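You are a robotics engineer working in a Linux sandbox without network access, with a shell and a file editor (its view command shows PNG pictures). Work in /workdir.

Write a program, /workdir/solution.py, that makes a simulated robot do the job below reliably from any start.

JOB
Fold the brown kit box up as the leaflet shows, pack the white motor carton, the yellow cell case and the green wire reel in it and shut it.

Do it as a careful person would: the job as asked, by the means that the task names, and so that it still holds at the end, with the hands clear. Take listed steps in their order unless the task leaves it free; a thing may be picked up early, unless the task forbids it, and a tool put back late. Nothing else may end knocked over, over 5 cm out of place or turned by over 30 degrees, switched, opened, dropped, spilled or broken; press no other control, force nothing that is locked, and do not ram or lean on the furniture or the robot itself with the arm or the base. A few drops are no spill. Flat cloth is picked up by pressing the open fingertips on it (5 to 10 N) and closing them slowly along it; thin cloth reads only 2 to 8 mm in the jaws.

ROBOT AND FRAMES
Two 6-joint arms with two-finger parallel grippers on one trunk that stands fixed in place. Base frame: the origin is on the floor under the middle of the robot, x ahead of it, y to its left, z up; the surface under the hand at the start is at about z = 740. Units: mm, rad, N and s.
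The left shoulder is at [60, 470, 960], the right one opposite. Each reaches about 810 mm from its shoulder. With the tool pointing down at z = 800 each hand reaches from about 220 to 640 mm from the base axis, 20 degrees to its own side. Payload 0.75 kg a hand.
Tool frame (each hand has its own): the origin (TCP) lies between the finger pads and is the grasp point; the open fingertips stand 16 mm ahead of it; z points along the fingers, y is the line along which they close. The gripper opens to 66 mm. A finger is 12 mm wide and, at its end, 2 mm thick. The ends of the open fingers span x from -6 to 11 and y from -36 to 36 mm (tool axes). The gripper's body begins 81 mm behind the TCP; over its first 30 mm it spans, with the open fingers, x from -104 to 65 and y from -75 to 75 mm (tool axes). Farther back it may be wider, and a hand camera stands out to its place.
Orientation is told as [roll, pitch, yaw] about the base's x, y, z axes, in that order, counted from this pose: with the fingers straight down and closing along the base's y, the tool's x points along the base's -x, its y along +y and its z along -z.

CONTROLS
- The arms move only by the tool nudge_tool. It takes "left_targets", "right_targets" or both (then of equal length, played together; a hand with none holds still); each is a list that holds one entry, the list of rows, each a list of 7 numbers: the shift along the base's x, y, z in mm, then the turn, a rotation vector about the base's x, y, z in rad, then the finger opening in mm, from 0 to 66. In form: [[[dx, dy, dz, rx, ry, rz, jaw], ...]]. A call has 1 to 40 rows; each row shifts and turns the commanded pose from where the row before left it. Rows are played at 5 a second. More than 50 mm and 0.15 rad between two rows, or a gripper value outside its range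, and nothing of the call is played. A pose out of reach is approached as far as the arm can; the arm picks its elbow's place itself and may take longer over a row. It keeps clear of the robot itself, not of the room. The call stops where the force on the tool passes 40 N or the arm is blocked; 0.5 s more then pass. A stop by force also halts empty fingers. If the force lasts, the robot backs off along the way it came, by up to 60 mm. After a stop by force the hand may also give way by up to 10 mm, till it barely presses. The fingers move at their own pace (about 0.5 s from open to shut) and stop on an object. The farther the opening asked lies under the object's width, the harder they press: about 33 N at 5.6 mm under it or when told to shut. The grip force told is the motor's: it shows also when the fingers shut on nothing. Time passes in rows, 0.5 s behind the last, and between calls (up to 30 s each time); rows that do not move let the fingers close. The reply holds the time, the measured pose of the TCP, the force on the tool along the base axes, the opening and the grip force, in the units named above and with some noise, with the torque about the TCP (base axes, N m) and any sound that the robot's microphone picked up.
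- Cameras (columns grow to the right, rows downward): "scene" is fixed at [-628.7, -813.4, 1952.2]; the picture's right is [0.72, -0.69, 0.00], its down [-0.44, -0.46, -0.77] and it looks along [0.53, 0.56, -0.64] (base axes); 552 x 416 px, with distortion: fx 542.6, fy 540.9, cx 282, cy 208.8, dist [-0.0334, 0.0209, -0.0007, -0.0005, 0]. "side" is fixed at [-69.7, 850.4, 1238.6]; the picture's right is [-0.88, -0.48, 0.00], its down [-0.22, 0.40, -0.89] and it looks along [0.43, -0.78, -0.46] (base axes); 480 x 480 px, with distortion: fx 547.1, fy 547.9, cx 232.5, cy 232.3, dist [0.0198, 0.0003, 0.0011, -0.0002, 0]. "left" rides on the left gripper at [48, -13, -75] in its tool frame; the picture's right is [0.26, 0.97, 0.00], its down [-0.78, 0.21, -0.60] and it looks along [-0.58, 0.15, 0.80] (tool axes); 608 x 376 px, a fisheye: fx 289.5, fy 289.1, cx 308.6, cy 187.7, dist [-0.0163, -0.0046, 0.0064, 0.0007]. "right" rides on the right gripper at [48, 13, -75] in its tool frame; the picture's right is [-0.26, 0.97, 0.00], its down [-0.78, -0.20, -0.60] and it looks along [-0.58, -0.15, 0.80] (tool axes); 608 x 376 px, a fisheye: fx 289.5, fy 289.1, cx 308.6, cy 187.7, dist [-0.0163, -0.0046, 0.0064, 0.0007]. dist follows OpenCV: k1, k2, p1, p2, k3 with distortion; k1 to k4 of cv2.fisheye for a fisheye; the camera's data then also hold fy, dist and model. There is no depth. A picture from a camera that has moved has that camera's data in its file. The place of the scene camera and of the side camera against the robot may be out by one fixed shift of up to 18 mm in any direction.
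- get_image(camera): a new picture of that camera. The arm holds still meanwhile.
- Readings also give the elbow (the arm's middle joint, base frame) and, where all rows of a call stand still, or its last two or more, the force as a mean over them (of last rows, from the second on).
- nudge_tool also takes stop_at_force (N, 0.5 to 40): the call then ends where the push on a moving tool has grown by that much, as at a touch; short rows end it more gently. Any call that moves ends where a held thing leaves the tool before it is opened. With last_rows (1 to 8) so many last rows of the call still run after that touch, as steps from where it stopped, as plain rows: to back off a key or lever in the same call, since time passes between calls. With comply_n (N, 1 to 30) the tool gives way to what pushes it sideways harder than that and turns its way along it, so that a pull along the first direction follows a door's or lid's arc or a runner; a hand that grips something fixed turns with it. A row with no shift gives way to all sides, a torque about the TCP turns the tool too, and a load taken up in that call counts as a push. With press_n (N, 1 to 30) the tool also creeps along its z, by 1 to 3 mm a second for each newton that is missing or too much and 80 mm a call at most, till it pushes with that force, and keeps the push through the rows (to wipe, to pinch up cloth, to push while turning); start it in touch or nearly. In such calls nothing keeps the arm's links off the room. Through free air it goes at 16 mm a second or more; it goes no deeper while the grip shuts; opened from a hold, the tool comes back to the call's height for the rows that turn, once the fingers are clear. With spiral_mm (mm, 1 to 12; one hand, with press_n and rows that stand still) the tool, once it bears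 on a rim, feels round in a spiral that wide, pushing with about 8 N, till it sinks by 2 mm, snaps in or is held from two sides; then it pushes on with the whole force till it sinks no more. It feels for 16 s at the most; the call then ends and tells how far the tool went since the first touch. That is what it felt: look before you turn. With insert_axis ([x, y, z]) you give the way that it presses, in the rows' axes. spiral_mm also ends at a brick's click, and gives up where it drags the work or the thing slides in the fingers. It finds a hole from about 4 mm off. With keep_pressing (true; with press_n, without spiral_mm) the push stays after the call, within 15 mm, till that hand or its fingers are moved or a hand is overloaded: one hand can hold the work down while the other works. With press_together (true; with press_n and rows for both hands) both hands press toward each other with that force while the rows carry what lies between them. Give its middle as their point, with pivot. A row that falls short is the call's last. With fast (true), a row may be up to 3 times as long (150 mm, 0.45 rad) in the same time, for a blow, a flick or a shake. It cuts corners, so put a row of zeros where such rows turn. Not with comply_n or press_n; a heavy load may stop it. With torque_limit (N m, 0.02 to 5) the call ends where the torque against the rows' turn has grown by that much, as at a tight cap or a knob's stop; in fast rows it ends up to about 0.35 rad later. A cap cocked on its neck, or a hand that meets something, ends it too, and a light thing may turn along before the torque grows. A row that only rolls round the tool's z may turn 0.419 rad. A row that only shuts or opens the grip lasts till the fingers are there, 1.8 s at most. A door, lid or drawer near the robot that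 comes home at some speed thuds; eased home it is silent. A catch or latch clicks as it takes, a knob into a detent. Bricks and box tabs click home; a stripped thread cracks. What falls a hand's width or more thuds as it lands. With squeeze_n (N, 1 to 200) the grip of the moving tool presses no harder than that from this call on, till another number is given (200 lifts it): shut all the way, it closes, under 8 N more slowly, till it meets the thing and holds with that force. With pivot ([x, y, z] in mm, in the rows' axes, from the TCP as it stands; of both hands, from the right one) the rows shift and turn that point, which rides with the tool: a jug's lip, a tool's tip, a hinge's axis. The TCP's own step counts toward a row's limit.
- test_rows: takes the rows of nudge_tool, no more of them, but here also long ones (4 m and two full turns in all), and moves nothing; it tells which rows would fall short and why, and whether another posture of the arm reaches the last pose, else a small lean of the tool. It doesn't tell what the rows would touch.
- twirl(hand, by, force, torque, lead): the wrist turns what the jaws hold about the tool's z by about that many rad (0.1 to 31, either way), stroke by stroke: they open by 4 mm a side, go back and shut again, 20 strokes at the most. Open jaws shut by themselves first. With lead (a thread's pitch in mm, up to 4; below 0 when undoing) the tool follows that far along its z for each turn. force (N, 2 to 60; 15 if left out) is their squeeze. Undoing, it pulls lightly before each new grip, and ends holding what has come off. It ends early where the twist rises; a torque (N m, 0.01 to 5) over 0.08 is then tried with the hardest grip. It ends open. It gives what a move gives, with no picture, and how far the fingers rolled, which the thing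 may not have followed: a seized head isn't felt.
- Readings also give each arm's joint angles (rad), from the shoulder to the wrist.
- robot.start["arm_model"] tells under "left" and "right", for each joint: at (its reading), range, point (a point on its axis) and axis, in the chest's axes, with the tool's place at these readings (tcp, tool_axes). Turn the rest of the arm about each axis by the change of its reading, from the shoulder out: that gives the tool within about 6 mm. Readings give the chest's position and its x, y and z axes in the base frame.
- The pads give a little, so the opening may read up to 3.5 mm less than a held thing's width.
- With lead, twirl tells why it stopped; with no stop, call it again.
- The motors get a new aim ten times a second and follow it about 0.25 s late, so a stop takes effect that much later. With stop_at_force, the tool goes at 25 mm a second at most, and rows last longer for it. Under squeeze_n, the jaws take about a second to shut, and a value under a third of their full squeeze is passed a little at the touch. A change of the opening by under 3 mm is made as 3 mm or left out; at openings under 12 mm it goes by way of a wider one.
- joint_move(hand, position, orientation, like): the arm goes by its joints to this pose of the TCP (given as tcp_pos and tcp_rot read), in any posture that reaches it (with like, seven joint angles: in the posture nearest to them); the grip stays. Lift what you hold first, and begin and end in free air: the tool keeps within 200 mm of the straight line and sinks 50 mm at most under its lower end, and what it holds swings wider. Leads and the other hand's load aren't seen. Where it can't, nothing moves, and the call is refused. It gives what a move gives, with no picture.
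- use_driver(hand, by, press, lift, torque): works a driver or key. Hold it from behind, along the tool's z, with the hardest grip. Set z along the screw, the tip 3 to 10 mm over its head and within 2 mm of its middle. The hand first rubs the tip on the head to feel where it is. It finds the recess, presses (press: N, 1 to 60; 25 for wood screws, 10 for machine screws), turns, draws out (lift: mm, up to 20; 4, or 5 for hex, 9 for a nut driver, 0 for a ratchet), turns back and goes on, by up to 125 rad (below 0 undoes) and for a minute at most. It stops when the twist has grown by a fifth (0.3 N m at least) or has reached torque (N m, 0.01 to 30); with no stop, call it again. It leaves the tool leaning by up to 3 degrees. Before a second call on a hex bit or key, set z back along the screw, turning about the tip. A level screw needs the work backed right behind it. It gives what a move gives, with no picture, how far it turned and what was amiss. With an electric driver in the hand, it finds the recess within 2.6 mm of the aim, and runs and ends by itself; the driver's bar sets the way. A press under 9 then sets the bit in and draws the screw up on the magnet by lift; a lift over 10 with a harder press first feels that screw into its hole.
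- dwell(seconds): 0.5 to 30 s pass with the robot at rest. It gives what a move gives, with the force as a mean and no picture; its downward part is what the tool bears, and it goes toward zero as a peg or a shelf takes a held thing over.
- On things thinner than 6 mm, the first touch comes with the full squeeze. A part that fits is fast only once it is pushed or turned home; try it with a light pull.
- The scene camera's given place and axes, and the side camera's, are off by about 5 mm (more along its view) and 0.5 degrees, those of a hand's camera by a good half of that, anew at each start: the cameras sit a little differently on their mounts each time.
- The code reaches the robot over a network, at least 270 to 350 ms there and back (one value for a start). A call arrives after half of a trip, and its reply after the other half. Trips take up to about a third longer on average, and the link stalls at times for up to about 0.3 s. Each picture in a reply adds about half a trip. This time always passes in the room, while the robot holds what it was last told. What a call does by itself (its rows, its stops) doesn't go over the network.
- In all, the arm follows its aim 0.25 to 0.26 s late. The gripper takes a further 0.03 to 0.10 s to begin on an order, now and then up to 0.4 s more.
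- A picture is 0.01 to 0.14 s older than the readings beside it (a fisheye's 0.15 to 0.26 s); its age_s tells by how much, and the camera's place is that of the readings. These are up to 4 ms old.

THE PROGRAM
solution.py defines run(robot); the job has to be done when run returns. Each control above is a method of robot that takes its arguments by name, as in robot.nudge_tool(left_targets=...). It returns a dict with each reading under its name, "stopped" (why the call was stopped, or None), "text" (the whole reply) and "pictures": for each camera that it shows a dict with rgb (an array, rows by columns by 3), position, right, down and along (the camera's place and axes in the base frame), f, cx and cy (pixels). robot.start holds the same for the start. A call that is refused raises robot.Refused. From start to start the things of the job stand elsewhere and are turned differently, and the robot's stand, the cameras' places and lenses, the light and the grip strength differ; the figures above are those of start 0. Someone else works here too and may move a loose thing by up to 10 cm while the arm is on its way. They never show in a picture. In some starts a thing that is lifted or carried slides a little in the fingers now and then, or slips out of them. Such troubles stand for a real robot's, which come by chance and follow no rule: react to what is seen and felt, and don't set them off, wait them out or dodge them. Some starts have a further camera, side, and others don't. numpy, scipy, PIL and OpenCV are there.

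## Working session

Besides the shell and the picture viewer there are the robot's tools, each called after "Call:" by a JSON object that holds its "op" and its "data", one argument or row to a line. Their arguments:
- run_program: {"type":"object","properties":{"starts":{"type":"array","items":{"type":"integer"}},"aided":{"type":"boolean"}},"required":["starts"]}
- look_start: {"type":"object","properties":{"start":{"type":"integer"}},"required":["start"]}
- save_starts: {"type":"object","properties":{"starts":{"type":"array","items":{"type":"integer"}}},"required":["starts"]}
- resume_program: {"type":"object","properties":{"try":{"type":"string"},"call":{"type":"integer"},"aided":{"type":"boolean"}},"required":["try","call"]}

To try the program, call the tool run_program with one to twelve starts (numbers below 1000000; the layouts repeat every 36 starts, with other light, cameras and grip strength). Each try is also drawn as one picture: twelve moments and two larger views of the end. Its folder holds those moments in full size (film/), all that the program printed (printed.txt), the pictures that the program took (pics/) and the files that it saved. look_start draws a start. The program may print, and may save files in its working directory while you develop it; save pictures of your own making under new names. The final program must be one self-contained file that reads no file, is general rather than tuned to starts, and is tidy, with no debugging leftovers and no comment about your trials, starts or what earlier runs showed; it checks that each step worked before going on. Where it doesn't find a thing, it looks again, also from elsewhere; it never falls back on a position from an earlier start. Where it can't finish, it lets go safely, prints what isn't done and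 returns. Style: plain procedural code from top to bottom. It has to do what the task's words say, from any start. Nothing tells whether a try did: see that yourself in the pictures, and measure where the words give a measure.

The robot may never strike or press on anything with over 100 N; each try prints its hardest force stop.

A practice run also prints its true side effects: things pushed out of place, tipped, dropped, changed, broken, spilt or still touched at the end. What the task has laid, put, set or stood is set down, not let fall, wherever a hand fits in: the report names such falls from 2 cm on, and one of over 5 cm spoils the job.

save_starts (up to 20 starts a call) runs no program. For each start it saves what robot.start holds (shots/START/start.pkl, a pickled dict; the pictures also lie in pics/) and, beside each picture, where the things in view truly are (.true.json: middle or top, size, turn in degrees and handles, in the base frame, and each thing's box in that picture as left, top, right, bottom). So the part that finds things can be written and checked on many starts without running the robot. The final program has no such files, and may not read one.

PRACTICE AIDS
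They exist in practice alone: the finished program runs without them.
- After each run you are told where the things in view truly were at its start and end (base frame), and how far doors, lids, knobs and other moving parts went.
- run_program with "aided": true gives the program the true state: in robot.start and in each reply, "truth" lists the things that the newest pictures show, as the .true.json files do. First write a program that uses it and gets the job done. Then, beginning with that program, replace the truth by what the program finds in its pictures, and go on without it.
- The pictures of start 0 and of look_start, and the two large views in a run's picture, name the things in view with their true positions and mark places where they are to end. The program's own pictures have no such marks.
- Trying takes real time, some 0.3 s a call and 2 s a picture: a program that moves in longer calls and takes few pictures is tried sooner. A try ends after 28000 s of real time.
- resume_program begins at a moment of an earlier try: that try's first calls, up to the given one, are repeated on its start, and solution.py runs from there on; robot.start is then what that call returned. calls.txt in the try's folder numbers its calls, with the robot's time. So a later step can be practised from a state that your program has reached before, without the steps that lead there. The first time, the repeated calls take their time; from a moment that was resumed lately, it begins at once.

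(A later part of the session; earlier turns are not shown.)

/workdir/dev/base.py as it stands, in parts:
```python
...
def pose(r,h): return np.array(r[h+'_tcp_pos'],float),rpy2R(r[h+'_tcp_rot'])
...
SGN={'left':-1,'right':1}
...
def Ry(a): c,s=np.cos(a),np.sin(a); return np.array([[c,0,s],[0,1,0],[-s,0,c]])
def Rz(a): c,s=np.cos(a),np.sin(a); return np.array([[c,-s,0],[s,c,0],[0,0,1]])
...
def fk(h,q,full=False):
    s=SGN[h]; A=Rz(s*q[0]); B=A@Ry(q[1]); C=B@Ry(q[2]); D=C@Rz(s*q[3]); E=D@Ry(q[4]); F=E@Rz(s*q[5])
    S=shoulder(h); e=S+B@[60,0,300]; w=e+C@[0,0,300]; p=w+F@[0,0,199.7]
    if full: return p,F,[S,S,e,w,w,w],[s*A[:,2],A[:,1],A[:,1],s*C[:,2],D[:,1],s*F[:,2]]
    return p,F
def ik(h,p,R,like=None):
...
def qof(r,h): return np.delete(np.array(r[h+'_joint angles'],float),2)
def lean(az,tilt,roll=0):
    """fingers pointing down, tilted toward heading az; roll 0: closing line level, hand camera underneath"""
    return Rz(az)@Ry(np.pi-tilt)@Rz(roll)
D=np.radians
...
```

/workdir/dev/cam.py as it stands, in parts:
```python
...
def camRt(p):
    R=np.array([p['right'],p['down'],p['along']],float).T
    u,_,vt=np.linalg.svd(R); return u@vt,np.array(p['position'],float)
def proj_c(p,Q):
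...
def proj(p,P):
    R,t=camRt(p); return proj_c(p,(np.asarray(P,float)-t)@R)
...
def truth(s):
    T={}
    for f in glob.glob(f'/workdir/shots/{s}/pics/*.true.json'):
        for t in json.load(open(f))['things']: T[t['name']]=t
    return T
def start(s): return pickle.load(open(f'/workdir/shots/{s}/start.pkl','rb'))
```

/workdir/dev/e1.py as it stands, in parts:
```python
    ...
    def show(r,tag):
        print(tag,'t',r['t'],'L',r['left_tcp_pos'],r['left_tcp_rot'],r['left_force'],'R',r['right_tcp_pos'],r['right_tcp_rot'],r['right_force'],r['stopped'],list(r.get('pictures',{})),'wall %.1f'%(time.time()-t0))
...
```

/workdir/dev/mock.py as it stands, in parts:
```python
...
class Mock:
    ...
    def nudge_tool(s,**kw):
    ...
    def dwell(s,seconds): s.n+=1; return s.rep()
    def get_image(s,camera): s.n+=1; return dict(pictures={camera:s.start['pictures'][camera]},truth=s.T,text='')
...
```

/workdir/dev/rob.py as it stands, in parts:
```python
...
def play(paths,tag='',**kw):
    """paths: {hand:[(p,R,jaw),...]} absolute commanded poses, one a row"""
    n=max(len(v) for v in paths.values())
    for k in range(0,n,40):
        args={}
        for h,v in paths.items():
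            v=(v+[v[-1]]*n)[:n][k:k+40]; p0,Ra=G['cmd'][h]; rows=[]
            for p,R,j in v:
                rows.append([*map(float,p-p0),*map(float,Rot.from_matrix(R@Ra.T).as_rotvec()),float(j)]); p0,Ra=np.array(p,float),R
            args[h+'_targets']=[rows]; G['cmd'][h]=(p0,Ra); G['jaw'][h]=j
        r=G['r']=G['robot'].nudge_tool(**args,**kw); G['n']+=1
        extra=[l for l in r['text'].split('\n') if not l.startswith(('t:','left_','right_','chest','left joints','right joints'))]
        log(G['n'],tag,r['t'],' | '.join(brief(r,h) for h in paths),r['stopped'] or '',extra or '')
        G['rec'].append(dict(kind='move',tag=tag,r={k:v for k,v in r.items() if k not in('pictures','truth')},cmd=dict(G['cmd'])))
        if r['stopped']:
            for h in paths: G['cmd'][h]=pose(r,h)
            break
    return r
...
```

```bash
cd /workdir; cat > dev/boxm.py <<'E'
from base import *
from cam import proj_c, camRt
from scipy.ndimage import gaussian_filter1d, map_coordinates
# panel: parent, hinge point, hinge axis, outline (anticlockwise), kind of each outline edge (o free edge, h own hinge, - skip)
def _panels():
    P={'base':(None,None,None,[(86.5,-91.5),(86.5,91.5),(-86.5,91.5),(-86.5,-91.5)],'----'),
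     'front':('base',(0,-91.5),(-1,0),[(87.5,-91.5),(-87.5,-91.5),(-87.5,-140.5),(87.5,-140.5)],'hc-c'),
     'top':('front',(0,-140.5),(-1,0),[(83,-140.5),(-83,-140.5),(-83,-147.4),(83,-147.4)],'----'),
     'inner':('top',(0,-147.4),(-1,0),[(83,-147.4),(-83,-147.4),(-83,-192.5),(-64,-192.5),(-61,-196),(-29,-196),(-26,-192.5),(26,-192.5),(29,-196),(61,-196),(64,-192.5),(83,-192.5)],'-oo-o-o-o-oo'),
     'back':('base',(0,91.5),(1,0),[(-87.5,91.5),(87.5,91.5),(87.5,140.6),(-87.5,140.6)],'hc-c'),
     'lid':('back',(0,140.6),(1,0),[(-82,140.6),(82,140.6),(82,313.5),(-82,313.5)],'h---'),
     'flap':('lid',(0,313.5),(1,0),[(-76,313.5),(76,313.5),(66,353.7),(-66,353.7)],'hooo')}
    for s,n in((1,'+'),(-1,'-')):
        for name,par,pt,ax,poly,kind in(
          ('side','base',(86.5,0),(0,-1),[(86.5,88),(86.5,-88),(135.5,-88),(135.5,88)],'h-o-'),
          ('fear','side'+n,(0,-88),(-1,0),[(133.5,-88),(89.5,-88),(89.5,-147),(122,-147),(133.5,-126)],'hcooo'),
          ('bear','side'+n,(0,88),(1,0),[(89.5,88),(134.5,88),(134.5,125),(122,143.5),(89.5,143.5)],'hoooc'),
          ('wing','lid',(82,0),(0,-1),[(82,303),(82,147),(95,151),(110,168),(121,190),(121,292)],'h-oooo')):
            poly=[(s*x,y) for x,y in poly]
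            if s<0: poly=[poly[1],poly[0]]+poly[:1:-1]; kind=kind[0]+kind[:0:-1]
            P[name+n]=(par,(s*pt[0],pt[1]),(ax[0],s*ax[1]),poly,kind)
    return P
PANELS=_panels(); HINGES=[n for n in PANELS if n!='base']
def rod(a,t):
    K=np.array([[0,-a[2],a[1]],[a[2],0,-a[0]],[-a[1],a[0],0]]); return np.eye(3)+np.sin(t)*K+(1-np.cos(t))*K@K
def placed(box):
    """box: dict x,y,yaw + hinge angles (rad). Returns for each panel R,t mapping flat (X,Y,Z above mid plane) to base frame"""
    T={'base':(Rz(box['yaw']),np.array([box['x'],box['y'],741.5]))}
    for n,(par,pt,ax,_,_) in PANELS.items():
        if par:
            R,t=T[par]; H=rod((*ax,0),box.get(n,0.)); o=np.array([*pt,0.]); T[n]=(R@H,t+R@(o-H@o))
    return T
TN={'side+':'right side','side-':'left side','fear+':'right front ear','fear-':'left front ear','bear+':'right back ear','bear-':'left back ear','wing+':'right lid wing','wing-':'left lid wing','front':'front wall','top':'wall top','inner':'inner wall','back':'back wall','lid':'lid','flap':'lid flap'}
def box_from_truth(T,old=None):
    b=dict(old or {}); t=T.get('brown kit box')
    if t is None: return b
    b.update(x=t['centre'][0],y=t['centre'][1],yaw=D(t['yaw'])); A=[(0,0)]; Bp=[t['centre'][:2]]
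    for n,v in TN.items():
        if 'brown kit box '+v in T: b[n]=D(T['brown kit box '+v]['now'])
    PV={'side+':(86.5,0),'side-':(-86.5,0),'front':(0,-91.5),'back':(0,91.5),'lid':(0,140.6),'flap':(0,313.5),'top':(0,-140.5),'inner':(0,-147.4),'fear+':(111.8,-88),'fear-':(-111.8,-88),'bear+':(111.8,88),'bear-':(-111.8,88),'wing+':(82,227.3),'wing-':(-82,227.3)}
    P=placed({**b,'x':0,'y':0,'yaw':0})
    for n,v in PV.items():
        k='brown kit box '+TN[n]
        if k in T and all('brown kit box '+TN[m] in T for m in chain(n)): R,o=P[n]; A.append((R@[*v,0]+o)[:2]); Bp.append(T[k]['pivot'][:2])
    A=np.array(A,float); Bp=np.array(Bp,float)
    if len(A)>3:
        a=A-A.mean(0); c=Bp-Bp.mean(0); y=np.arctan2((a[:,0]*c[:,1]-a[:,1]*c[:,0]).sum(),(a*c).sum()); o=Bp.mean(0)-Rz(y)[:2,:2]@A.mean(0); b.update(x=o[0],y=o[1],yaw=y)
    return b
def chain(n):
    out=[]
    while n!='base': out.append(n); n=PANELS[n][0]
    return out
def draw(p,box,cam=None,k=1,col=(0,255,255)):
    R,t=cam or camRt(p); im=cv2.resize(p['rgb'][:,:,::-1],None,fx=k,fy=k,interpolation=cv2.INTER_CUBIC); T=placed(box)
    for n,(_,_,_,poly,_) in PANELS.items():
        a=np.array(poly+poly[:1],float); Q=np.concatenate([np.linspace(a[i],a[i+1],10) for i in range(len(poly))]); Q=(np.c_[Q,np.full(len(Q),1.5)]@T[n][0].T+T[n][1]-t)@R
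        if (Q[:,2]>-20).all(): cv2.polylines(im,[(((proj_c(p,Q)+.5)*k-.5)*8).astype(np.int32)],False,col,1,cv2.LINE_AA,3)
    return im
E
cat > dev/flatfit.py <<'E'
from boxm import *
def flat_marks(ds=9):
    segs=[]
    for n,(_,_,_,poly,kind) in PANELS.items():
        for i,k in enumerate(kind):
            if k in'oh': segs.append((poly[i],poly[(i+1)%len(poly)],k))
    segs+=[((-80,-144),(80,-144),'h')]
    for s in(1,-1): segs+=[((s*88.5,-92),(s*88.5,-140),'c'),((s*88.5,92),(s*88.5,140),'c'),((s*26,-84.6),(s*64,-84.6),'c')]
    P=[];T=[];K=[]
    for a,b,k in segs:
        a=np.array(a,float);b=np.array(b,float);L=np.linalg.norm(b-a);n=max(1,int(L/ds))
        for i in range(n): P.append(a+(b-a)*(i+.5)/n); T.append((b-a)/L); K.append(k)
    return np.array(P),np.array(T),np.array(K)
MP,MT,MK=flat_marks(); MN=MT[:,::-1]*[1,-1]
def channels(p):
    f=np.log(p['rgb'].astype(np.float32)+4); lum=f.mean(2); hue=cv2.GaussianBlur(f[...,0]+f[...,2]-2*f[...,1],(0,0),1.)
    r=cv2.GaussianBlur(p['rgb'].astype(np.float32),(0,0),1.); warm=((r[...,0]-r[...,2])>0.13*r[...,0]+6)&(r[...,0]>np.percentile(r[...,0],85)*.33)
    ok=cv2.morphologyEx(warm.astype(np.uint8),cv2.MORPH_CLOSE,np.ones((9,9),np.uint8)); ok=cv2.erode(ok,np.ones((5,5),np.uint8))
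    return lum,hue,ok
def responses(p,ch,R,t,W,ds=.5):
    """R,t: camera in the blank's frame (z=0 the table)"""
    lum,hue,okm=ch; s=np.arange(-W-10,W+10.1,ds); a=np.linspace(-4.5,4.5,7)
    z=np.where((MK=='o')&(((t[:2]-MP)*MN).sum(1)>0),0.5,3.)
    Q=MP[:,None,None]+s[None,:,None,None]*MN[:,None,None]+a[None,None,:,None]*MT[:,None,None]
    uv=proj_c(p,(np.concatenate([Q,np.broadcast_to(z[:,None,None,None],Q.shape[:-1]+(1,))],-1)-t)@R); co=[uv[...,1],uv[...,0]]
    L=map_coordinates(lum,co,order=1,mode='nearest').mean(2); H=map_coordinates(hue,co,order=1,mode='nearest').mean(2); ok=map_coordinates(okm,co,order=0).min(2)
    m=len(s)//2; px=np.linalg.norm(uv[:,m+2,3]-uv[:,m-2,3],axis=1)/(4*ds)
    g=lambda v,sg,o:gaussian_filter1d(v,sg/ds,axis=1,order=o,mode='nearest')*(sg/ds)**o*2.5
    r=np.where((MK=='o')[:,None],np.minimum(np.abs(g(L,1.2,1)),.2)/.12*.5+np.clip(-g(H,2.,1)/.06,-1,1)*.7+np.clip(g(L,2,1)/.15,-.5,.5)*.4,np.where((MK=='h')[:,None],np.clip(g(L,2.,2)/.06,-1,1.3),np.clip(g(L,1.3,2)/.15,-1,1.5)))
    ok=cv2.erode(ok,np.ones((1,int(8/ds)+1),np.uint8))>0
    keep=np.abs(s)<=W
    return s[keep],np.where(ok,r,0)[:,keep],ok[:,keep],px,z
def fit_flat(p,R,t,prior=(.05,10.),sched=((26,(14,10,7,5)),(12,(5,3.5,2.5)),(6,(2.5,2,1.5))),show=False):
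    ch=channels(p); R0_,t0=R,t
    for W,sigs in sched:
        s,r,ok,px,z=responses(p,ch,R,t,W); use=(ok.mean(1)>.5)&(px>.25); P=np.c_[MP,z][use]; N=np.c_[MN,0*z][use]; r=r[use]; px=px[use]; Ra,ta=R,t
        if use.sum()<10: return None
        rays=(P[:,None]+s[None,:,None]*N[:,None]-ta)@Ra
        for sg in sigs:
            for it in range(3):
                d=rays@R.T; H=t+d*((P[:,2:3]-t[2])/d[...,2])[...,None]; e=((H-P[:,None])*N[:,None]).sum(2)
                sd=np.maximum(sg,.8/px)[:,None]; w=np.exp(4*np.minimum(r,1.1)+1.5*r-.5*(e/sd)**2)*(r>.15); tot=w.sum(1); conf=tot/(tot+6*sd[:,0]/.5)
                w=w/(tot[:,None]+1e-9); em=(w*e).sum(1); var=(w*e*e).sum(1)-em**2; dm=(w[...,None]*d).sum(1)+1e-9; v=dm*((P[:,2]-t[2])/dm[:,2])[:,None]
                n2=N-np.outer((N*dm).sum(1)/dm[:,2],[0,0,1]); J=np.c_[np.cross(v,n2),n2]
                wt=conf/(.15*var+.3**2+(.4/px)**2+(.25*sg)**2)
                Pi=np.diag([prior[0]**-2]*3+[prior[1]**-2]*3); x0=np.r_[Rot.from_matrix(R@R0_.T).as_rotvec(),t-t0]
                A=J.T@(wt[:,None]*J)+Pi; x=-np.linalg.solve(A,J.T@(wt*em)+Pi@x0)
                R=Rot.from_rotvec(x[:3]).as_matrix()@R; t=t+x[3:]
    return dict(R=R,t=t,A=A-Pi,n=int(use.sum()),good=float(conf.sum()),em=em,use=use,conf=conf,px=px)
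def cam_in_box(p,box):
    R,t=camRt(p); B=Rz(box['yaw']); return B.T@R,B.T@(t-[box['x'],box['y'],740])
def fit_multi(p,box):
    R,t=cam_in_box(p,box); best=None
    for d in([0,0,0],[9,0,0],[-9,0,0],[0,9,0],[0,-9,0]):
        f=fit_flat(p,R,t+d)
        if f and(best is None or f['good']>best['good']): best=f
    return best
E
cd runs/007_start14; cat > /tmp/a.py <<'E'
import sys; sys.path.insert(0,'/workdir/dev')
from flatfit import *; import cam
Rs=[x for x in pickle.load(open('rec.pkl','rb')) if x['kind']=='pic'][:24]
box=box_from_truth(cam.truth(14)); print(box['x'],box['y'],np.degrees(box['yaw'])); B=Rz(box['yaw']); E=np.zeros(len(MP)); Wt=E+1e-9; t0=time.time()
for i,x in enumerate(Rs):
    p=x['pic']; R,t=cam_in_box(p,box); f=fit_multi(p,box); R2,t2=f['R'],f['t']; x['fit']=f
    tp,tR=pose(x['r'],x['cam']); tl=camRt(p)[0].T@(tp+16*tR[:,2]-camRt(p)[1])
    print(i,x['cam'][0],f['n'],round(f['good']),'rot',np.degrees(B@Rot.from_matrix(R2@R.T).as_rotvec()).round(1),'tip',(B@(t2+R2@tl-t-R@tl)).round(1))
    w=f['conf']*f['px']**2; E[f['use']]+=w*f['em']; Wt[f['use']]+=w
print(time.time()-t0)
pickle.dump((Rs,box),open('/tmp/fit.pkl','wb'))
i=0
while i<len(MP):
    j=i
    while j+1<len(MP) and MK[j+1]==MK[i] and np.allclose(MT[j+1],MT[i]) and np.linalg.norm(MP[j+1]-MP[j])<19: j+=1
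    e=E[i:j+1].sum()/Wt[i:j+1].sum()
    if abs(e)>.6: print(MK[i],MP[i].round(),MP[j].round(),'n',MN[i].round(1),round(e,1),round(Wt[i:j+1].sum()))
    i=j+1
E
python3 /tmp/a.py
```

```text
397.8545334109476 -18.038442395453657 173.39260709045578
0 l 184 175 rot [ 1.4  1.1 -1.6] tip [ 0.3  6.6 -3.1]
1 l 150 143 rot [ 1.   1.4 -1.8] tip [ 2.2  8.3 -2.8]
2 l 158 147 rot [ 0.9  0.7 -1.7] tip [ 0.4  5.3 -4.4]
3 l 163 154 rot [ 1.6  0.4 -1.6] tip [ 3.7  5.4 -6.4]
4 l 139 133 rot [ 1.6  0.5 -1.7] tip [ 3.2  3.9 -6.1]
5 l 112 107 rot [ 1.5  0.9 -2.1] tip [ 3.5  2.  -7.9]
6 l 101 95 rot [ 0.8  1.2 -1.6] tip [-0.3  4.5 -4.3]
7 l 129 122 rot [ 1.9  0.7 -1.7] tip [ 4.9  3.5 -5.1]
8 l 182 171 rot [ 1.2  1.1 -1.5] tip [ 2.4  2.4 -6.4]
9 l 134 126 rot [ 2.2  0.4 -0.8] tip [ 5.7  7.4 -4.2]
10 l 128 121 rot [ 0.4  1.1 -2.3] tip [ 1.3  3.8 -3.9]
11 l 208 197 rot [ 1.3  1.4 -1.8] tip [ 2.9  4.6 -2.6]
12 r 219 204 rot [-2.8 -0.  -3.9] tip [ 0.9 -6.5 -1.5]
13 r 211 190 rot [-2.7 -0.6 -3.6] tip [ 1.  -7.9 -1.2]
14 r 165 152 rot [-2.5  1.1 -3.3] tip [ 4.3 -8.7  0.6]
15 r 129 121 rot [-1.5  1.7 -3.1] tip [ 2.3 -7.9 -3.7]
16 r 107 100 rot [-1.6  2.3 -2.7] tip [ 2.  -7.3 -4.6]
17 r 107 102 rot [-1.   3.7 -2.9] tip [-0.1 -3.9 -3.1]
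18 r 108 100 rot [-1.4  1.4 -3.3] tip [ 0.2 -3.4 -1.1]
19 r 106 94 rot [-0.9  2.  -2.5] tip [ 4.8 -6.7 -3.2]
20 r 164 146 rot [-1.5  1.2 -3.3] tip [ 6.1 -5.2 -1.4]
21 r 201 182 rot [-1.1 -0.8 -3.8] tip [ 3.5 -7.6 -1. ]
22 r 100 96 rot [-1.6  2.1 -2.6] tip [ 2.2 -7.3 -2.7]
23 r 167 145 rot [-2.3  0.2 -3.4] tip [ 4.2 -8.4  0.6]
21.796419858932495
h [128. -88.] [ 95. -88.] n [0. 1.] 1.0 67
o [121. 195.] [121. 287.] n [ 1. -0.] 0.7 58
h [-95. -88.] [-128.  -88.] n [0. 1.] 0.8 45
o [-95. 144.] [-117.  144.] n [0. 1.] 1.1 23
o [-121.  287.] [-121.  195.] n [-1. -0.] 0.8 41
h [ -75. -144.] [  75. -144.] n [ 0. -1.] 1.3 269
c [ 31. -85.] [ 59. -85.] n [ 0. -1.] -0.9 99
```

```bash
cd /workdir/runs/007_start14; cat >> /workdir/dev/base.py <<'E'
def grav(h,q):
    p,R,P,A=fk(h,q,True); c=[(P[1]+P[2])/2,(P[2]+P[3])/2,P[3]+R[:,2]*110-R[:,0]*12]; m=[.8,.9,1.1]; first=[1,2,5]
    return np.array([sum(np.cross(c[k]-P[j],[0,0,-9.81*m[k]])@A[j]/1000 for k in range(3) if j<=first[k]) for j in range(6)])
E
cat > /tmp/a.py <<'E'
import sys; sys.path.insert(0,'/workdir/dev')
from flatfit import *; import cam
from scipy.optimize import least_squares
Rs,box=pickle.load(open('/tmp/fit.pkl','rb')); B=Rz(box['yaw']); c=np.array([box['x'],box['y'],740])
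for h in SGN:
  X=[x for x in Rs if x['cam']==h]
  for name,pg,pm in(('offsets',1e-3,1e-3),('+mount',1e-3,1),('+grav',1,1)):
    def f(v,show=False):
        out=[]
        for x in X:
            q=ik(h,*pose(x['r'],h),like=qof(x['r'],h)); p0,Ra=pose(x['r'],h); Rc,tc=camRt(x['pic']); Rl=Ra.T@Rc; tl=Ra.T@(tc-p0)
            p,R=fk(h,q+v[:6]/1000+v[12:18]*grav(h,q)/1000); R2=R@Rot.from_rotvec(v[6:9]/1000).as_matrix()@Rl; t2=p+R@(tl+v[9:12])
            F=x['fit']; e=np.r_[Rot.from_matrix(B.T@R2@F['R'].T).as_rotvec(),B.T@(t2-c)-F['t']]
            C=np.linalg.inv(F['A'])*4+np.diag([.002**2]*3+[.4**2]*3); out.append(np.linalg.cholesky(np.linalg.inv(C)).T@e)
            if show: tipl=R2.T@(p+16*R[:,2]-t2); show.append(np.r_[np.degrees(B@e[:3]),p+16*R[:,2]-(c+B@(F['t']+F['R']@tipl))])
        return np.r_[np.ravel(out),v[:6]/50,v[6:9]/6/pm,v[9:12]/3/pm,v[12:18]/np.array([3,3,3,20,20,20])/pg]
    o=least_squares(f,np.zeros(18),x_scale='jac'); S=[0]; f(o.x,S); S=np.array(S[1:]); print(h,name,'cost',round(o.cost),o.x.round(1),'rms',S.std(0).round(2))
  print(S.round(1))
print(Rl,tl)
E
python3 /tmp/a.py
```

```text
left offsets cost 113 [-10.2  19.3 -24.    3.5  38.2 -40.5  -0.    0.   -0.    0.    0.    0.    0.   -0.    0.   -0.   -0.    0. ] rms [0.22 0.3  0.17 1.17 1.56 1.1 ]
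left +mount cost 68 [ -8.4  12.1 -21.6   1.4  40.9 -37.4   1.3  -1.4   0.    0.9   1.3   3.2  -0.   -0.   -0.   -0.    0.   -0. ] rms [0.25 0.28 0.15 0.89 1.05 0.99]
left +grav cost 63 [ -8.2  24.6 -24.3   1.1  39.3 -37.1   1.   -0.7   0.1   0.9   1.4   3.   -0.   -1.4   0.8  -4.    0.6  -3.2] rms [0.24 0.28 0.15 0.88 1.02 0.84]
[[-0.2 -0.  -0.1 -0.3  0.3  0.4]
 [ 0.3 -0.4  0.1 -1.6 -2.1  0.1]
 [ 0.2  0.6  0.1  0.7  0.5  1.3]
 [ 0.3  0.1  0.2 -0.  -0.6  0.3]
 [ 0.2 -0.2  0.2  0.5  0.2 -0.4]
 [ 0.1 -0.5  0.4 -2.2  1.6  1.3]
 [ 0.7 -0.4 -0.   0.4 -0.2 -0.3]
 [ 0.  -0.3  0.2 -0.6 -1.2 -1.3]
 [ 0.5 -0.2 -0.2  0.3 -0.3  1.8]
 [ 0.2 -0.  -0.  -1.4 -0.9  0.2]
 [ 0.1 -0.2  0.1 -0.3 -1.4 -0.3]
 [-0.2 -0.1  0.1 -0.9  1.  -0.4]]
right offsets cost 189 [ -6.2  10.  -16.3 -20.8  40.9  64.3   0.    0.    0.    0.   -0.   -0.    0.   -0.    0.    0.    0.    0. ] rms [0.28 0.52 0.12 2.13 1.88 0.96]
right +mount cost 91 [ -5.6  14.6 -22.1 -20.5  41.1  63.6   3.4   0.4   0.9   2.2  -0.6  -0.9   0.   -0.   -0.   -0.    0.    0. ] rms [0.21 0.53 0.12 0.74 1.12 1.04]
right +grav cost 78 [ -5.3  31.4 -26.9 -20.8  38.3  64.1   3.9   2.2   0.9   2.2  -0.7  -1.4  -0.   -1.8   1.3 -13.5   1.8  21.5] rms [0.21 0.5  0.12 0.78 1.06 0.94]
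[[ 0.4  0.2 -0.1  0.3 -1.9  1.9]
 [ 0.3  0.6 -0.   0.7  0.5  1.6]
 [ 0.1 -0.8 -0.1 -2.1 -0.1 -0.4]
 [ 0.  -0.3 -0.1 -0.3  0.2 -0.4]
 [ 0.3 -0.5 -0.2 -0.6  0.2 -0.3]
 [-0.1 -1.4  0.2 -1.2 -1.5 -1.5]
 [-0.1 -0.1 -0.1  0.5 -1.7 -0.5]
 [-0.3 -0.3 -0.3 -1.   1.2 -1.1]
 [ 0.  -0.4 -0.  -0.7  1.  -0.2]
 [-0.1  0.2  0.   0.5  1.3  0.4]
 [-0.2 -0.1 -0.1 -0.7  0.2 -0.2]
 [ 0.1 -0.1 -0.1 -0.4 -0.7 -0.5]]Traceback (most recent call last):
  File "/tmp/a.py", line 19, in <module>
    print(Rl,tl)
          ^^
NameError: name 'Rl' is not defined. Did you mean: 'R0'?
```

```bash
cd /workdir; cat > /tmp/a.py <<'E'
import sys; sys.path.insert(0,'/workdir/dev')
from base import *; from cam import *
k=8; out=[]
for h in SGN:
  for side in(-1,1):
    acc=[]
    for s in range(36):
        st=start(s); p=st['pictures'][h]; tp,R=pose(st,h)
        Z,X=np.meshgrid(np.arange(25,-35,-1/k),np.arange(-25,25,1/k),indexing='ij')
        uv=proj(p,tp+np.stack([X,0*X+side*33,Z],-1)@R.T).astype(np.float32); im=cv2.remap(p['rgb'],uv[...,0],uv[...,1],cv2.INTER_LINEAR)
        acc.append(im)
    im=(255*(np.median(acc,0)/255)**.5).astype(np.uint8)[:,:,::-1].copy()
    for z in range(-30,25,5):
        for x in range(-20,25,5): cv2.circle(im,((x+25)*k,(25-z)*k),2 if x%10==0 and z%10==0 else 1,(0,0,255),-1)
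    for x in range(-20,25,10): cv2.putText(im,str(x),((x+25)*k-5,12),0,.4,(0,0,255),1)
    for z in range(-30,25,10): cv2.putText(im,str(z),(0,(25-z)*k),0,.4,(0,0,255),1)
    out.append(im)
cv2.imwrite('m.png',np.hstack(out))
for s in range(4):
    st=start(s); p=st['pictures']['left']; tp,R=pose(st,'left'); Rc,tc=camRt(p); print(R.T@(tc-tp),(R.T@Rc).ravel(),p['f'],p['cx'],p['cy'],p['dist'],p['rgb'].shape)
E
python3 /tmp/a.py
```

```text
[ 48.66 -12.77 -75.5 ] [ 0.26 -0.78 -0.58  0.97  0.21  0.15 -0.   -0.6   0.8 ] 289.5 308.6 187.7 [-0.02 -0.    0.01  0.  ] (376, 608, 3)
[ 47.8  -12.62 -75.14] [ 0.26 -0.78 -0.58  0.97  0.21  0.15  0.   -0.6   0.8 ] 289.5 308.6 187.7 [-0.02 -0.    0.01  0.  ] (376, 608, 3)
[ 48.33 -12.98 -74.96] [ 0.26 -0.78 -0.58  0.97  0.21  0.15 -0.   -0.6   0.8 ] 289.5 308.6 187.7 [-0.02 -0.    0.01  0.  ] (376, 608, 3)
[ 48.2  -12.62 -74.93] [ 0.26 -0.77 -0.58  0.97  0.21  0.16 -0.   -0.6   0.8 ] 289.5 308.6 187.7 [-0.02 -0.    0.01  0.  ] (376, 608, 3)
```

View /workdir/m.png

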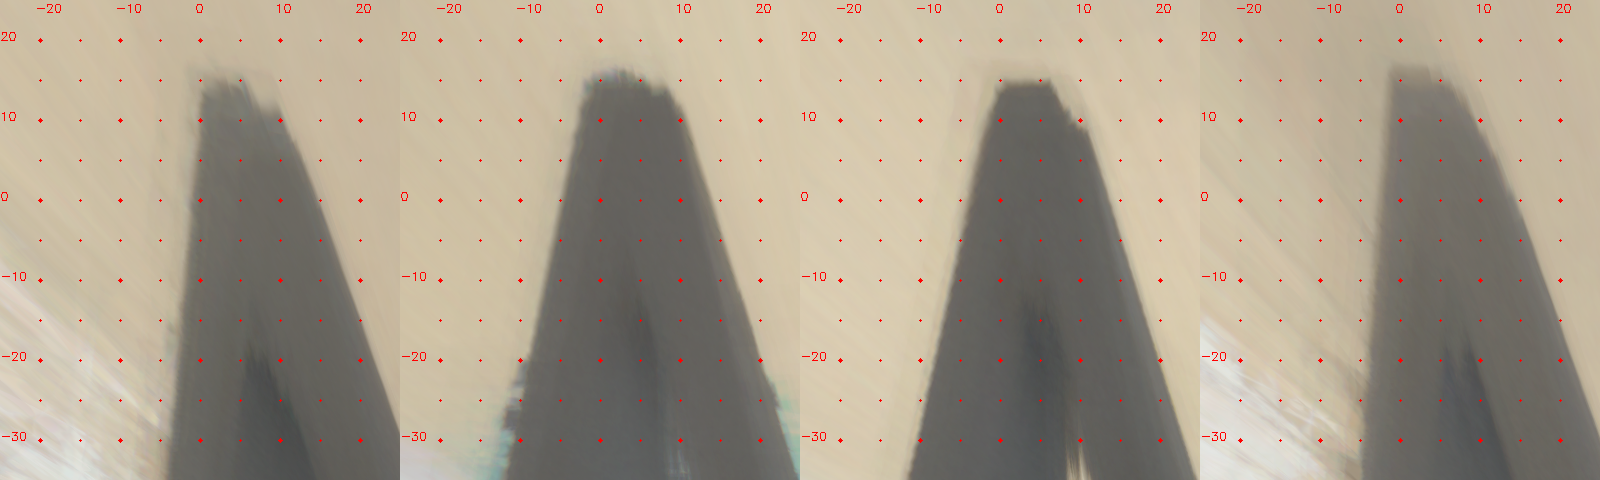

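```bash
cd /workdir
cat > dev/ctl.py <<'E'
from boxm import *
G={}
BAND=np.array([3,23,9,1.5,5,3.5])/1000; SAG=np.array([0,3.1,1.0,10,6,5])/1000
TIP=np.array([3.,0,16])
CAL={14:{'left':[-8.4,12.1,-21.6,1.4,40.9,-37.4],'right':[-5.6,14.6,-22.1,-20.5,41.1,63.6]}}
def log(*a):
    with open('log.txt','a') as f: print(*a,file=f)
def f1(v,n=1): return '['+' '.join(f'{a:.{n}f}' for a in v)+']'
def init(robot,cal=None):
    r=robot.start; G.update(robot=robot,r=r,rec=[],n=0,box={})
    for h in SGN:
        p,R=pose(r,h); q=qof(r,h); cmd=(p+[0,0,8.4],R@Rot.from_rotvec([-.017*SGN[h],-.015,0]).as_matrix())
        G[h]=dict(cmd=cmd,q=q,e=q-ik(h,*cmd,like=q),mid=np.zeros(6),jaw=float(np.clip(r[h+'_finger_gap'],0,66)),off=np.array(cal[h])/1000 if cal else np.zeros(6),way=np.zeros(6),push=np.zeros(6))
    if 'truth' in r: G['box']=box_from_truth({t['name']:t for t in r['truth']})
def save(): pickle.dump(G['rec'],open('rec.pkl','wb'))
def qread(h): return ik(h,*pose(G['r'],h),like=qof(G['r'],h))
def tip(h,q=None):
    p,R=fk(h,(qread(h) if q is None else q)+G[h]['off']); return p+R@TIP,R
def aim(h): return tip(h,G[h]['q'])
def inbox(p): b=G['box']; return Rz(b['yaw']).T@(p-[b['x'],b['y'],740])
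def W(p): b=G['box']; return Rz(b['yaw'])@np.asarray(p,float)+[b['x'],b['y'],740]
def WR(R): return Rz(G['box']['yaw'])@R
def follow(paths,tag='',free=False,**kw):
    """paths: {hand:[(tip,R,jaw[,push]),...]} true poses; push: extra shift of the command (mm) that presses"""
    n=max(len(v) for v in paths.values()); rows={}
    for h,v in paths.items():
        A=G[h]; rows[h]=[]
        for row in (v+[v[-1]]*n)[:n]:
            p,R,j=row[:3]; push=np.asarray(row[3],float) if len(row)>3 else np.zeros(3)
            q=ik(h,p-R@TIP,R,like=A['q']+A['off'])
            if q is None: raise RuntimeError(f'{tag}: {h} cannot reach {p}')
            q=q-A['off']; dq=q-A['q']; w=np.clip(np.abs(dq)/.0015,0,1); A['way']=(1-w)*A['way']+w*np.sign(dq); A['q']=q
            qc=q-(A['mid']+SAG*grav(h,q)-BAND*A['way']); pc,Rc=fk(h,qc); pc=pc+push; p0,Ra=A['cmd']
            d=pc-p0; d*=min(1,49/(np.linalg.norm(d)+1e-9)); w=Rot.from_matrix(Rc@Ra.T).as_rotvec(); w*=min(1,.148/(np.linalg.norm(w)+1e-9))
            rows[h].append([*map(float,d),*map(float,w),float(j)]); A['cmd']=(p0+d,Rot.from_rotvec(w).as_matrix()@Ra); A['jaw']=j
    before={h:qread(h) for h in paths}
    for k in range(0,n,40):
        r=G['r']=G['robot'].nudge_tool(**{h+'_targets':[v[k:k+40]] for h,v in rows.items()},**kw); G['n']+=1
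        if r['stopped']: break
    out=[]
    for h in paths:
        A=G[h]; q=qread(h); p,R=tip(h); a,Ra=aim(h); B=Rz(G['box'].get('yaw',0)).T; A['err']=q-A['q']
        if free and not r['stopped']: A['mid']=A['mid']+A['err']*(np.abs(A['way'])>.9)*(np.abs(q-before[h])>.001)
        out.append(f"{h[0]} {f1(inbox(p))} d{f1(B@(p-a))} r{f1(np.degrees(B@Rot.from_matrix(R@Ra.T).as_rotvec()))} F{f1(B@r[h+'_force'],0)} g{r[h+'_finger_gap']}")
    extra=[l for l in r['text'].split('\n') if not l.startswith(('t:','left_','right_','chest','left joints','right joints','stopped'))]
    log(G['n'],tag,' | '.join(out),r['stopped'] or '',extra or '')
    G['rec'].append(dict(kind='move',tag=tag,r={k:v for k,v in r.items() if k not in('pictures','truth')},st={h:dict(G[h]) for h in SGN},n=G['n']))
    return r
def line(a,b,jaw,step=30,rstep=0.1,n=None,push=(0,0,0)):
    d=np.asarray(b[0],float)-a[0]; w=Rot.from_matrix(b[1]@a[1].T).as_rotvec()
    n=n or max(1,int(np.ceil(max(np.linalg.norm(d)/step,np.linalg.norm(w)/rstep))))
    return [(a[0]+d*i/n,Rot.from_rotvec(w*i/n).as_matrix()@a[1],jaw,push) for i in range(1,n+1)]
def go(h,p=None,R=None,jaw=None,tag='',step=30,hold=1,push=(0,0,0),free=False,**kw):
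    a=aim(h); p=a[0] if p is None else np.array(p,float); R=a[1] if R is None else R
    jaw=G[h]['jaw'] if jaw is None else jaw; v=line(a,(p,R),jaw,step,push=push)
    return follow({h:v+v[-1:]*hold},tag,free,**kw)
def snap(c,tag=''):
    q=G['robot'].get_image(camera=c); G['n']+=1; p=q['pictures'][c]
    T={t['name']:t for t in q.get('truth',[])}
    G['rec'].append(dict(kind='pic',tag=tag,cam=c,pic=dict(p),truth=T,r={k:v for k,v in G['r'].items() if k not in('pictures','truth')},n=G['n'],st={h:dict(G[h]) for h in SGN}))
    if T:
        b=T.get('brown kit box',{}); G['seen']=box_from_truth(T,G.get('seen') or G['box'])
        log(G['n'],'PIC',c,tag,b.get('centre'),b.get('yaw'),b.get('tilt'),' '.join(f"{k}={T['brown kit box '+v]['now']}" for k,v in TN.items() if abs(T.get('brown kit box '+v,{}).get('now',0))>0.9))
    return p,T
def sync(): G['box']=dict(G['seen'])
E
cat > dev/sheet.py <<'E'
import sys,pickle,glob,cv2,numpy as np
d=sorted(glob.glob('/workdir/runs/*'))[-1] if sys.argv[1]=='-' else glob.glob(f'/workdir/runs/{sys.argv[1]}*')[0]
R=[x for x in pickle.load(open(d+'/rec.pkl','rb')) if x['kind']=='pic']
sel=[int(a) for a in sys.argv[2:]]; R=[x for x in R if not sel or x['n'] in sel]; ims=[]
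sys.path.insert(0,'/workdir/dev'); import cam
for x in R:
    im=x['pic']['rgb'][:,:,::-1]
    if x['cam'] in SGN if False else x['cam'] in('left','right'): im=cv2.resize(im[::-1,::-1][76:,64:544],(480,300))
    else:
        b=x['truth'].get('brown kit box',{}).get('centre',[400,0,740]); p=x['pic']; u,v=cam.proj(p,np.array(b)+[0,0,25]); w=p['f']/np.linalg.norm(np.array(b)-p['position'])*270
        k=240/w; im=cv2.warpAffine(im,np.array([[k,0,240-k*u],[0,k,150-k*v]]),(480,300),flags=cv2.INTER_CUBIC)
    im=im.copy(); cv2.putText(im,f"{x['n']} {x['tag']}",(4,14),0,.5,(0,255,255),1); ims.append(im)
c=3 if len(ims)>4 else 2
ims+=[0*ims[0]]*(-len(ims)%c); cv2.imwrite('/workdir/m.png',np.vstack([np.hstack(ims[i:i+c]) for i in range(0,len(ims),c)]))
E
cat > solution.py <<'E'
import sys; sys.path.insert(0,'/workdir/dev')
from ctl import *
def run(robot):
    init(robot,CAL[14])
    try: main()
    finally: save()
def main():
    h='left'; o='right'
    go(o,W([60,150,130]),WR(lean(D(-90),D(25))),66,free=True)
    base=lean(D(90),D(15))
    def at(g,phi,xin=83,zin=3,y=-30,push=6):
        R=Ry(-phi)@base; ax=Ry(-phi)@[1,0,0]
        return (W(np.array([xin,y,zin+1.3])+ax*g/2),WR(R),g,(0,0,-push))
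    a=at(66,D(-2.5),xin=80)
    go(h,a[0]+[0,0,60],a[1],66,free=True); go(h,a[0]+[0,0,25],free=True); go(h,a[0]+[0,0,12],free=True)
    go(h,a[0],push=a[3],step=5,tag='down'); snap(o)
    for g in(58,53,49):
        follow({h:[at(g,D(-2.5))]*3},f'g{g}')
    snap(o)
    for g,phi in((47,5),(44,12),(40,20),(30,20),(20,12),(10,5),(0,0)):
        b=at(g,D(phi)); follow({h:line(aim(h),b[:2],g,step=4,rstep=.04,push=b[3])+[b]},f'g{g} phi{phi}')
        if g in(44,40,20,0): snap(o,f'g{g}')
    go(h,jaw=50,push=(0,0,-3),hold=3); go(h,aim(h)[0]+[0,0,70],tag='up'); snap(o,'released'); G['robot'].dwell(seconds=10); snap('scene','10s')
E
python3 dev/mock.py 14
```

```text
ok 26 calls 18.6
```

Call:
{"op": "run_program", "data": {
  "starts": [14],
  "aided": true
}}

```text
start 14: the program ran to its end; ended at 47 s after 26 calls; force stops 0; side effects: none; picture: runs/009_start14/film.png
truly, at the start (base frame, mm): brown kit box middle [398.0, -18.0, 741.0], turned 173.0 degrees; white motor carton middle [512.0, 276.0, 755.0], turned -154.0 degrees; brown kit box inside top [398.0, -20.0, 743.0], turned 173.0 degrees; yellow cell case middle [334.0, -409.0, 751.0], turned -22.0 degrees; green wire reel middle [361.0, 366.0, 754.0], turned 20.0 degrees; brown kit box back wall middle [385.0, -133.0, 741.0], turned to -0.0 degrees (shut 90.0, open 0.0); brown kit box right back ear middle [274.0, -120.0, 741.0], turned to 0.0 degrees (shut 90.0, open 0.0); brown kit box right front ear middle [301.0, 111.0, 741.0], turned to -0.0 degrees (shut 90.0, open 0.0); brown kit box inner wall middle [418.0, 153.0, 741.0], turned to 0.0 degrees (shut 90.0, open 0.0); brown kit box wall top middle [415.0, 125.0, 741.0], turned to -0.0 degrees (shut 90.0, open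 0.0); brown kit box front wall middle [411.0, 98.0, 741.0], turned to -0.0 degrees (shut 90.0, open 0.0); brown kit box lid middle [372.0, -244.0, 741.0], turned to 0.0 degrees (shut 90.0, open 0.0); brown kit box right lid wing middle [271.0, -235.0, 741.0], turned to 0.0 degrees (shut 90.0, open 0.0); brown kit box right side middle [288.0, -5.0, 741.0], turned to 0.0 degrees (shut 90.0, open 0.0); brown kit box left back ear middle [495.0, -146.0, 741.0], turned to 0.0 degrees (shut 90.0, open 0.0); brown kit box left lid wing middle [472.0, -259.0, 741.0], turned to 0.0 degrees (shut 90.0, open 0.0)
truly, at the end (base frame, mm): brown kit box middle [403.0, -25.0, 741.0], turned 173.0 degrees; white motor carton middle [512.0, 276.0, 755.0], turned -154.0 degrees; brown kit box inside top [403.0, -27.0, 743.0], turned 173.0 degrees; yellow cell case middle [334.0, -409.0, 751.0], turned -22.0 degrees; green wire reel middle [361.0, 366.0, 754.0], turned 20.0 degrees; brown kit box right side middle [292.0, -12.0, 742.0], turned to 0.7 degrees (shut 90.0, open 0.0); brown kit box right front ear middle [307.0, 105.0, 742.0], turned to 0.0 degrees (shut 90.0, open 0.0); brown kit box right back ear middle [279.0, -127.0, 742.0], turned to 0.0 degrees (shut 90.0, open 0.0); brown kit box back wall middle [389.0, -140.0, 741.0], turned to -0.0 degrees (shut 90.0, open 0.0); brown kit box front wall middle [417.0, 91.0, 742.0], turned to 0.1 degrees (shut 90.0, open 0.0); brown kit box right lid wing middle [275.0, -242.0, 742.0], turned to 0.0 degrees (shut 90.0, open 0.0); brown kit box lid middle [376.0, -251.0, 741.0], turned to 0.0 degrees (shut 90.0, open 0.0); brown kit box wall top middle [420.0, 118.0, 742.0], turned to -0.0 degrees (shut 90.0, open 0.0);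 brown kit box inner wall middle [423.0, 146.0, 742.0], turned to -0.0 degrees (shut 90.0, open 0.0); brown kit box left side middle [513.0, -38.0, 741.0], turned to -0.0 degrees (shut 90.0, open 0.0); brown kit box left back ear middle [499.0, -153.0, 742.0], turned to 0.0 degrees (shut 90.0, open 0.0)
truly, parts that move: brown kit box back wall turns from 90 (shut) to 0 (open) degrees: -0 at the start, -0 to -0 on the way, -0 at the end; brown kit box right back ear turns from 90 (shut) to 0 (open) degrees: 0 at the start, 0 to 0 on the way, 0 at the end; brown kit box right front ear turns from 90 (shut) to 0 (open) degrees: -0 at the start, -0 to -0 on the way, 0 at the end; brown kit box inner wall turns from 90 (shut) to 0 (open) degrees: 0 at the start, 0 to 0 on the way, -0 at the end; brown kit box wall top turns from 90 (shut) to 0 (open) degrees: -0 at the start, -0 to -0 on the way, -0 at the end; brown kit box front wall turns from 90 (shut) to 0 (open) degrees: -0 at the start, -0 to 0.1 on the way, 0.1 at the end; brown kit box lid turns from 90 (shut) to 0 (open) degrees: 0 at the start, 0 to 0 on the way, 0 at the end; brown kit box right lid wing turns from 90 (shut) to 0 (open) degrees: 0 at the start, 0 to 0 on the way, 0 at the end
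```

```bash
cd /workdir; cat runs/009_start14/log.txt; python3 dev/sheet.py -
```

```text
1  r [59.9 150.9 128.0] d[-0.1 0.9 -2.0] r[0.3 -0.3 -0.0] F[-1 -3 4] g66.1  
2  l [111.9 -28.5 63.1] d[-1.1 1.5 0.2] r[-0.0 0.1 -0.1] F[4 -6 2] g66.1  
3  l [114.0 -31.4 27.5] d[1.0 -1.4 -0.3] r[-0.1 0.0 0.1] F[-2 1 3] g66.1  
4  l [115.2 -32.0 12.1] d[2.2 -2.0 -2.8] r[-0.2 -0.2 0.0] F[1 -2 3] g66.1  
5 down l [113.6 -29.5 0.7] d[0.6 0.5 -2.2] r[-0.1 -0.0 0.2] F[6 -9 7] g65.7  
6 PIC right  [400.0, -21.0, 741.0] 174.0 0 
7 g58 l [111.2 -27.3 0.6] d[-0.8 2.7 -2.4] r[0.2 0.3 -0.4] F[7 -8 4] g57.8  
8 g53 l [108.7 -27.1 1.3] d[-0.8 2.9 -1.9] r[0.5 0.1 -0.0] F[6 -6 3] g52.4  
9 g49 l [107.0 -26.4 1.1] d[-0.5 3.6 -2.1] r[0.4 0.3 -0.1] F[5 -7 4] g49.0  
10 PIC right  [401.0, -24.0, 741.0] 173.0 0 
11 g47 phi5 l [105.7 -27.1 4.3] d[-0.7 2.9 -2.1] r[0.2 0.2 -0.4] F[6 -6 3] g46.0  
12 g44 phi12 l [103.5 -26.9 6.6] d[-1.0 3.1 -2.2] r[0.7 0.2 -0.2] F[7 -7 3] g42.9  
13 PIC right g44 [403.0, -25.0, 741.0] 173.0 0 side+=1.1
14 g40 phi20 l [100.6 -27.5 10.0] d[-1.2 2.5 -1.1] r[0.6 -0.0 -0.3] F[7 -8 2] g39.9  
15 PIC right g40 [403.0, -25.0, 741.0] 173.0 0 side+=1.1
16 g30 phi20 l [95.8 -28.0 8.6] d[-1.3 2.0 -0.9] r[0.5 0.2 -0.3] F[8 -7 2] g29.6  
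17 g20 phi12 l [92.1 -26.8 4.9] d[-0.6 3.2 -1.5] r[0.4 0.2 0.1] F[-9 9 -4] g19.8  
18 PIC right g20 [403.0, -25.0, 741.0] 173.0 0 
19 g10 phi5 l [87.2 -28.1 2.8] d[-0.8 1.9 -2.0] r[0.4 0.1 -0.1] F[-7 8 -4] g9.5  
20 g0 phi0 l [82.7 -27.8 2.8] d[-0.3 2.2 -1.5] r[0.5 0.1 -0.2] F[-7 8 -5] g0.0  
21 PIC right g0 [403.0, -25.0, 741.0] 173.0 0 
22  l [82.3 -27.6 4.7] d[-0.7 2.4 0.4] r[0.4 0.5 -0.2] F[-6 7 -5] g50.5  
23 up l [84.3 -27.2 80.9] d[1.3 2.8 6.6] r[0.4 0.1 -0.4] F[1 -1 -5] g50.5  
24 PIC right released [403.0, -25.0, 741.0] 173.0 0 
25 PIC scene 10s [403.0, -25.0, 741.0] 173.0 0 
```

View /workdir/m.png

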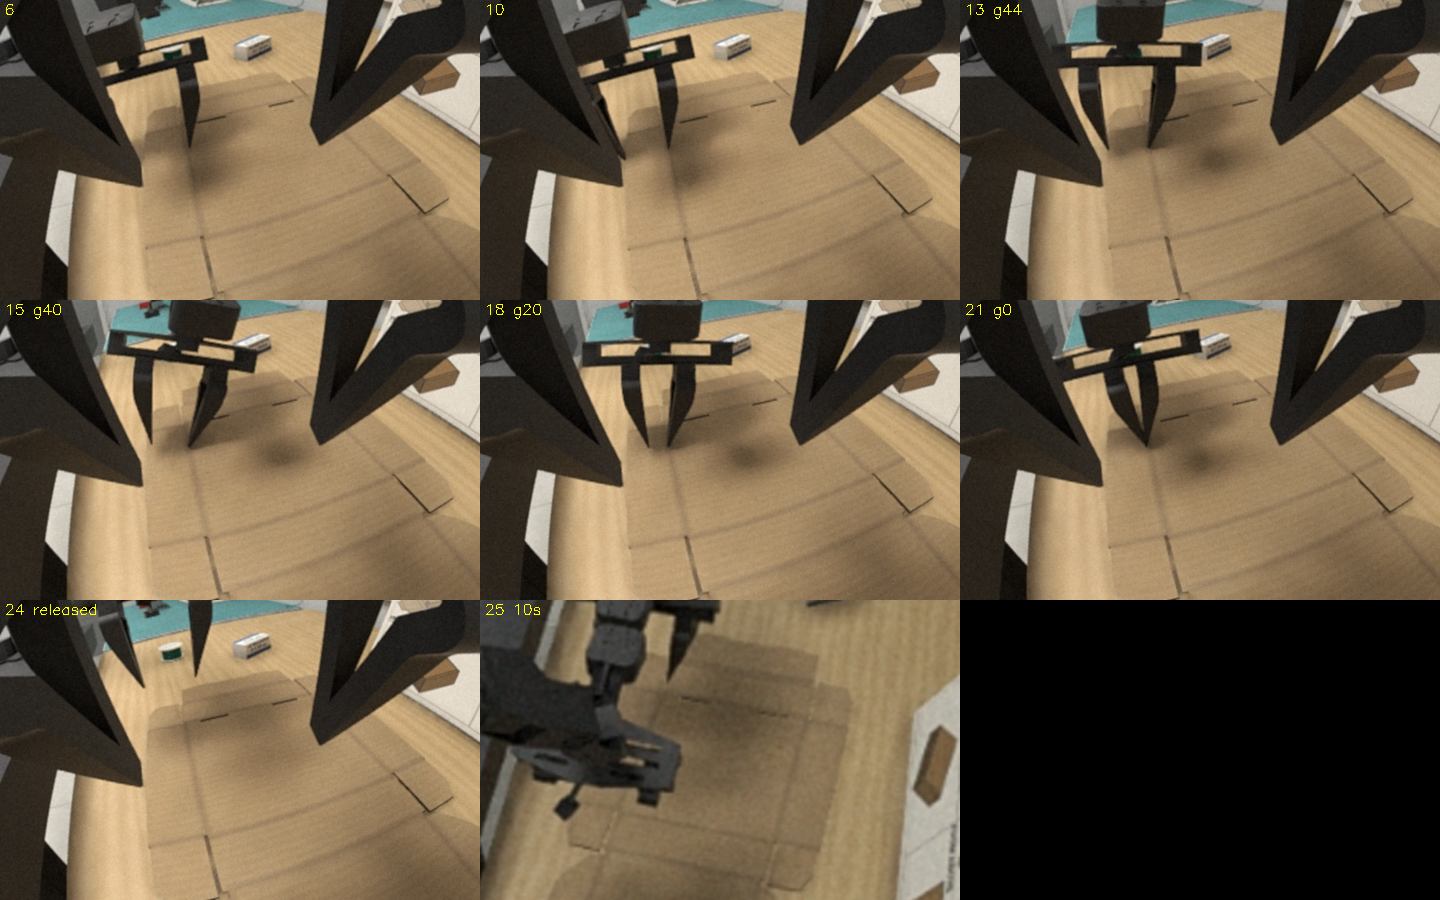

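```bash
cd /workdir; cat > solution.py <<'E'
import sys; sys.path.insert(0,'/workdir/dev')
from ctl import *
def run(robot):
    init(robot,CAL[14])
    try: main()
    finally: save()
def main():
    h='left'; o='right'
    Ro=WR(lean(D(-110),D(25)))
    go(o,W([20,70,80]),Ro,0,free=True); go(o,W([20,70,25]),free=True); go(o,W([20,70,4]),push=(0,0,-20),step=6,tag='pin')
    snap('scene'); sync()
    base=lean(D(90),D(15))
    def at(th,phi,r=49,y=-60,push=(0,0,0),g=66,dz=0):
        R=Ry(-phi)@base; ax=Ry(-phi)@[1,0,0]
        P=np.array([86.5+r*np.cos(th),y,1.5+r*np.sin(th)+dz])
        return (W(P-ax*g/2),WR(R),g,WR(np.eye(3))@np.array(push,float))
    phi=D(-12)
    a=at(0,phi,58)
    go(h,a[0]+[0,0,60],a[1],66,free=True); go(h,a[0]+[0,0,25],free=True); go(h,a[0]+[0,0,12],free=True)
    go(h,a[0],push=(0,0,-4),step=5,tag='down')
    for r in(54,50,46,42,38,34):
        follow({h:[at(0,phi,r,push=(0,0,-3))]*2},f'r{r}')
    snap('scene')
    for th in(6,14,25,40,55):
        t=D(th); b=at(t,phi,49,push=-12*np.array([np.cos(t),0,np.sin(t)])); follow({h:[b]*2},f'th{th}'); snap(o if th<20 else 'scene',f'th{th}')
    go(h,aim(h)[0]+W([30,0,50])-W([0,0,0]),tag='up'); snap('scene','released'); G['robot'].dwell(seconds=10); snap('scene','10s')
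E
python3 dev/mock.py 14
```

```text
call 3 right {'singular'} [373.17 -83.18 748.55] [ 0.85  0.64  1.86  0.51  0.2  -0.77]
ok 29 calls 15.000000000000005
```

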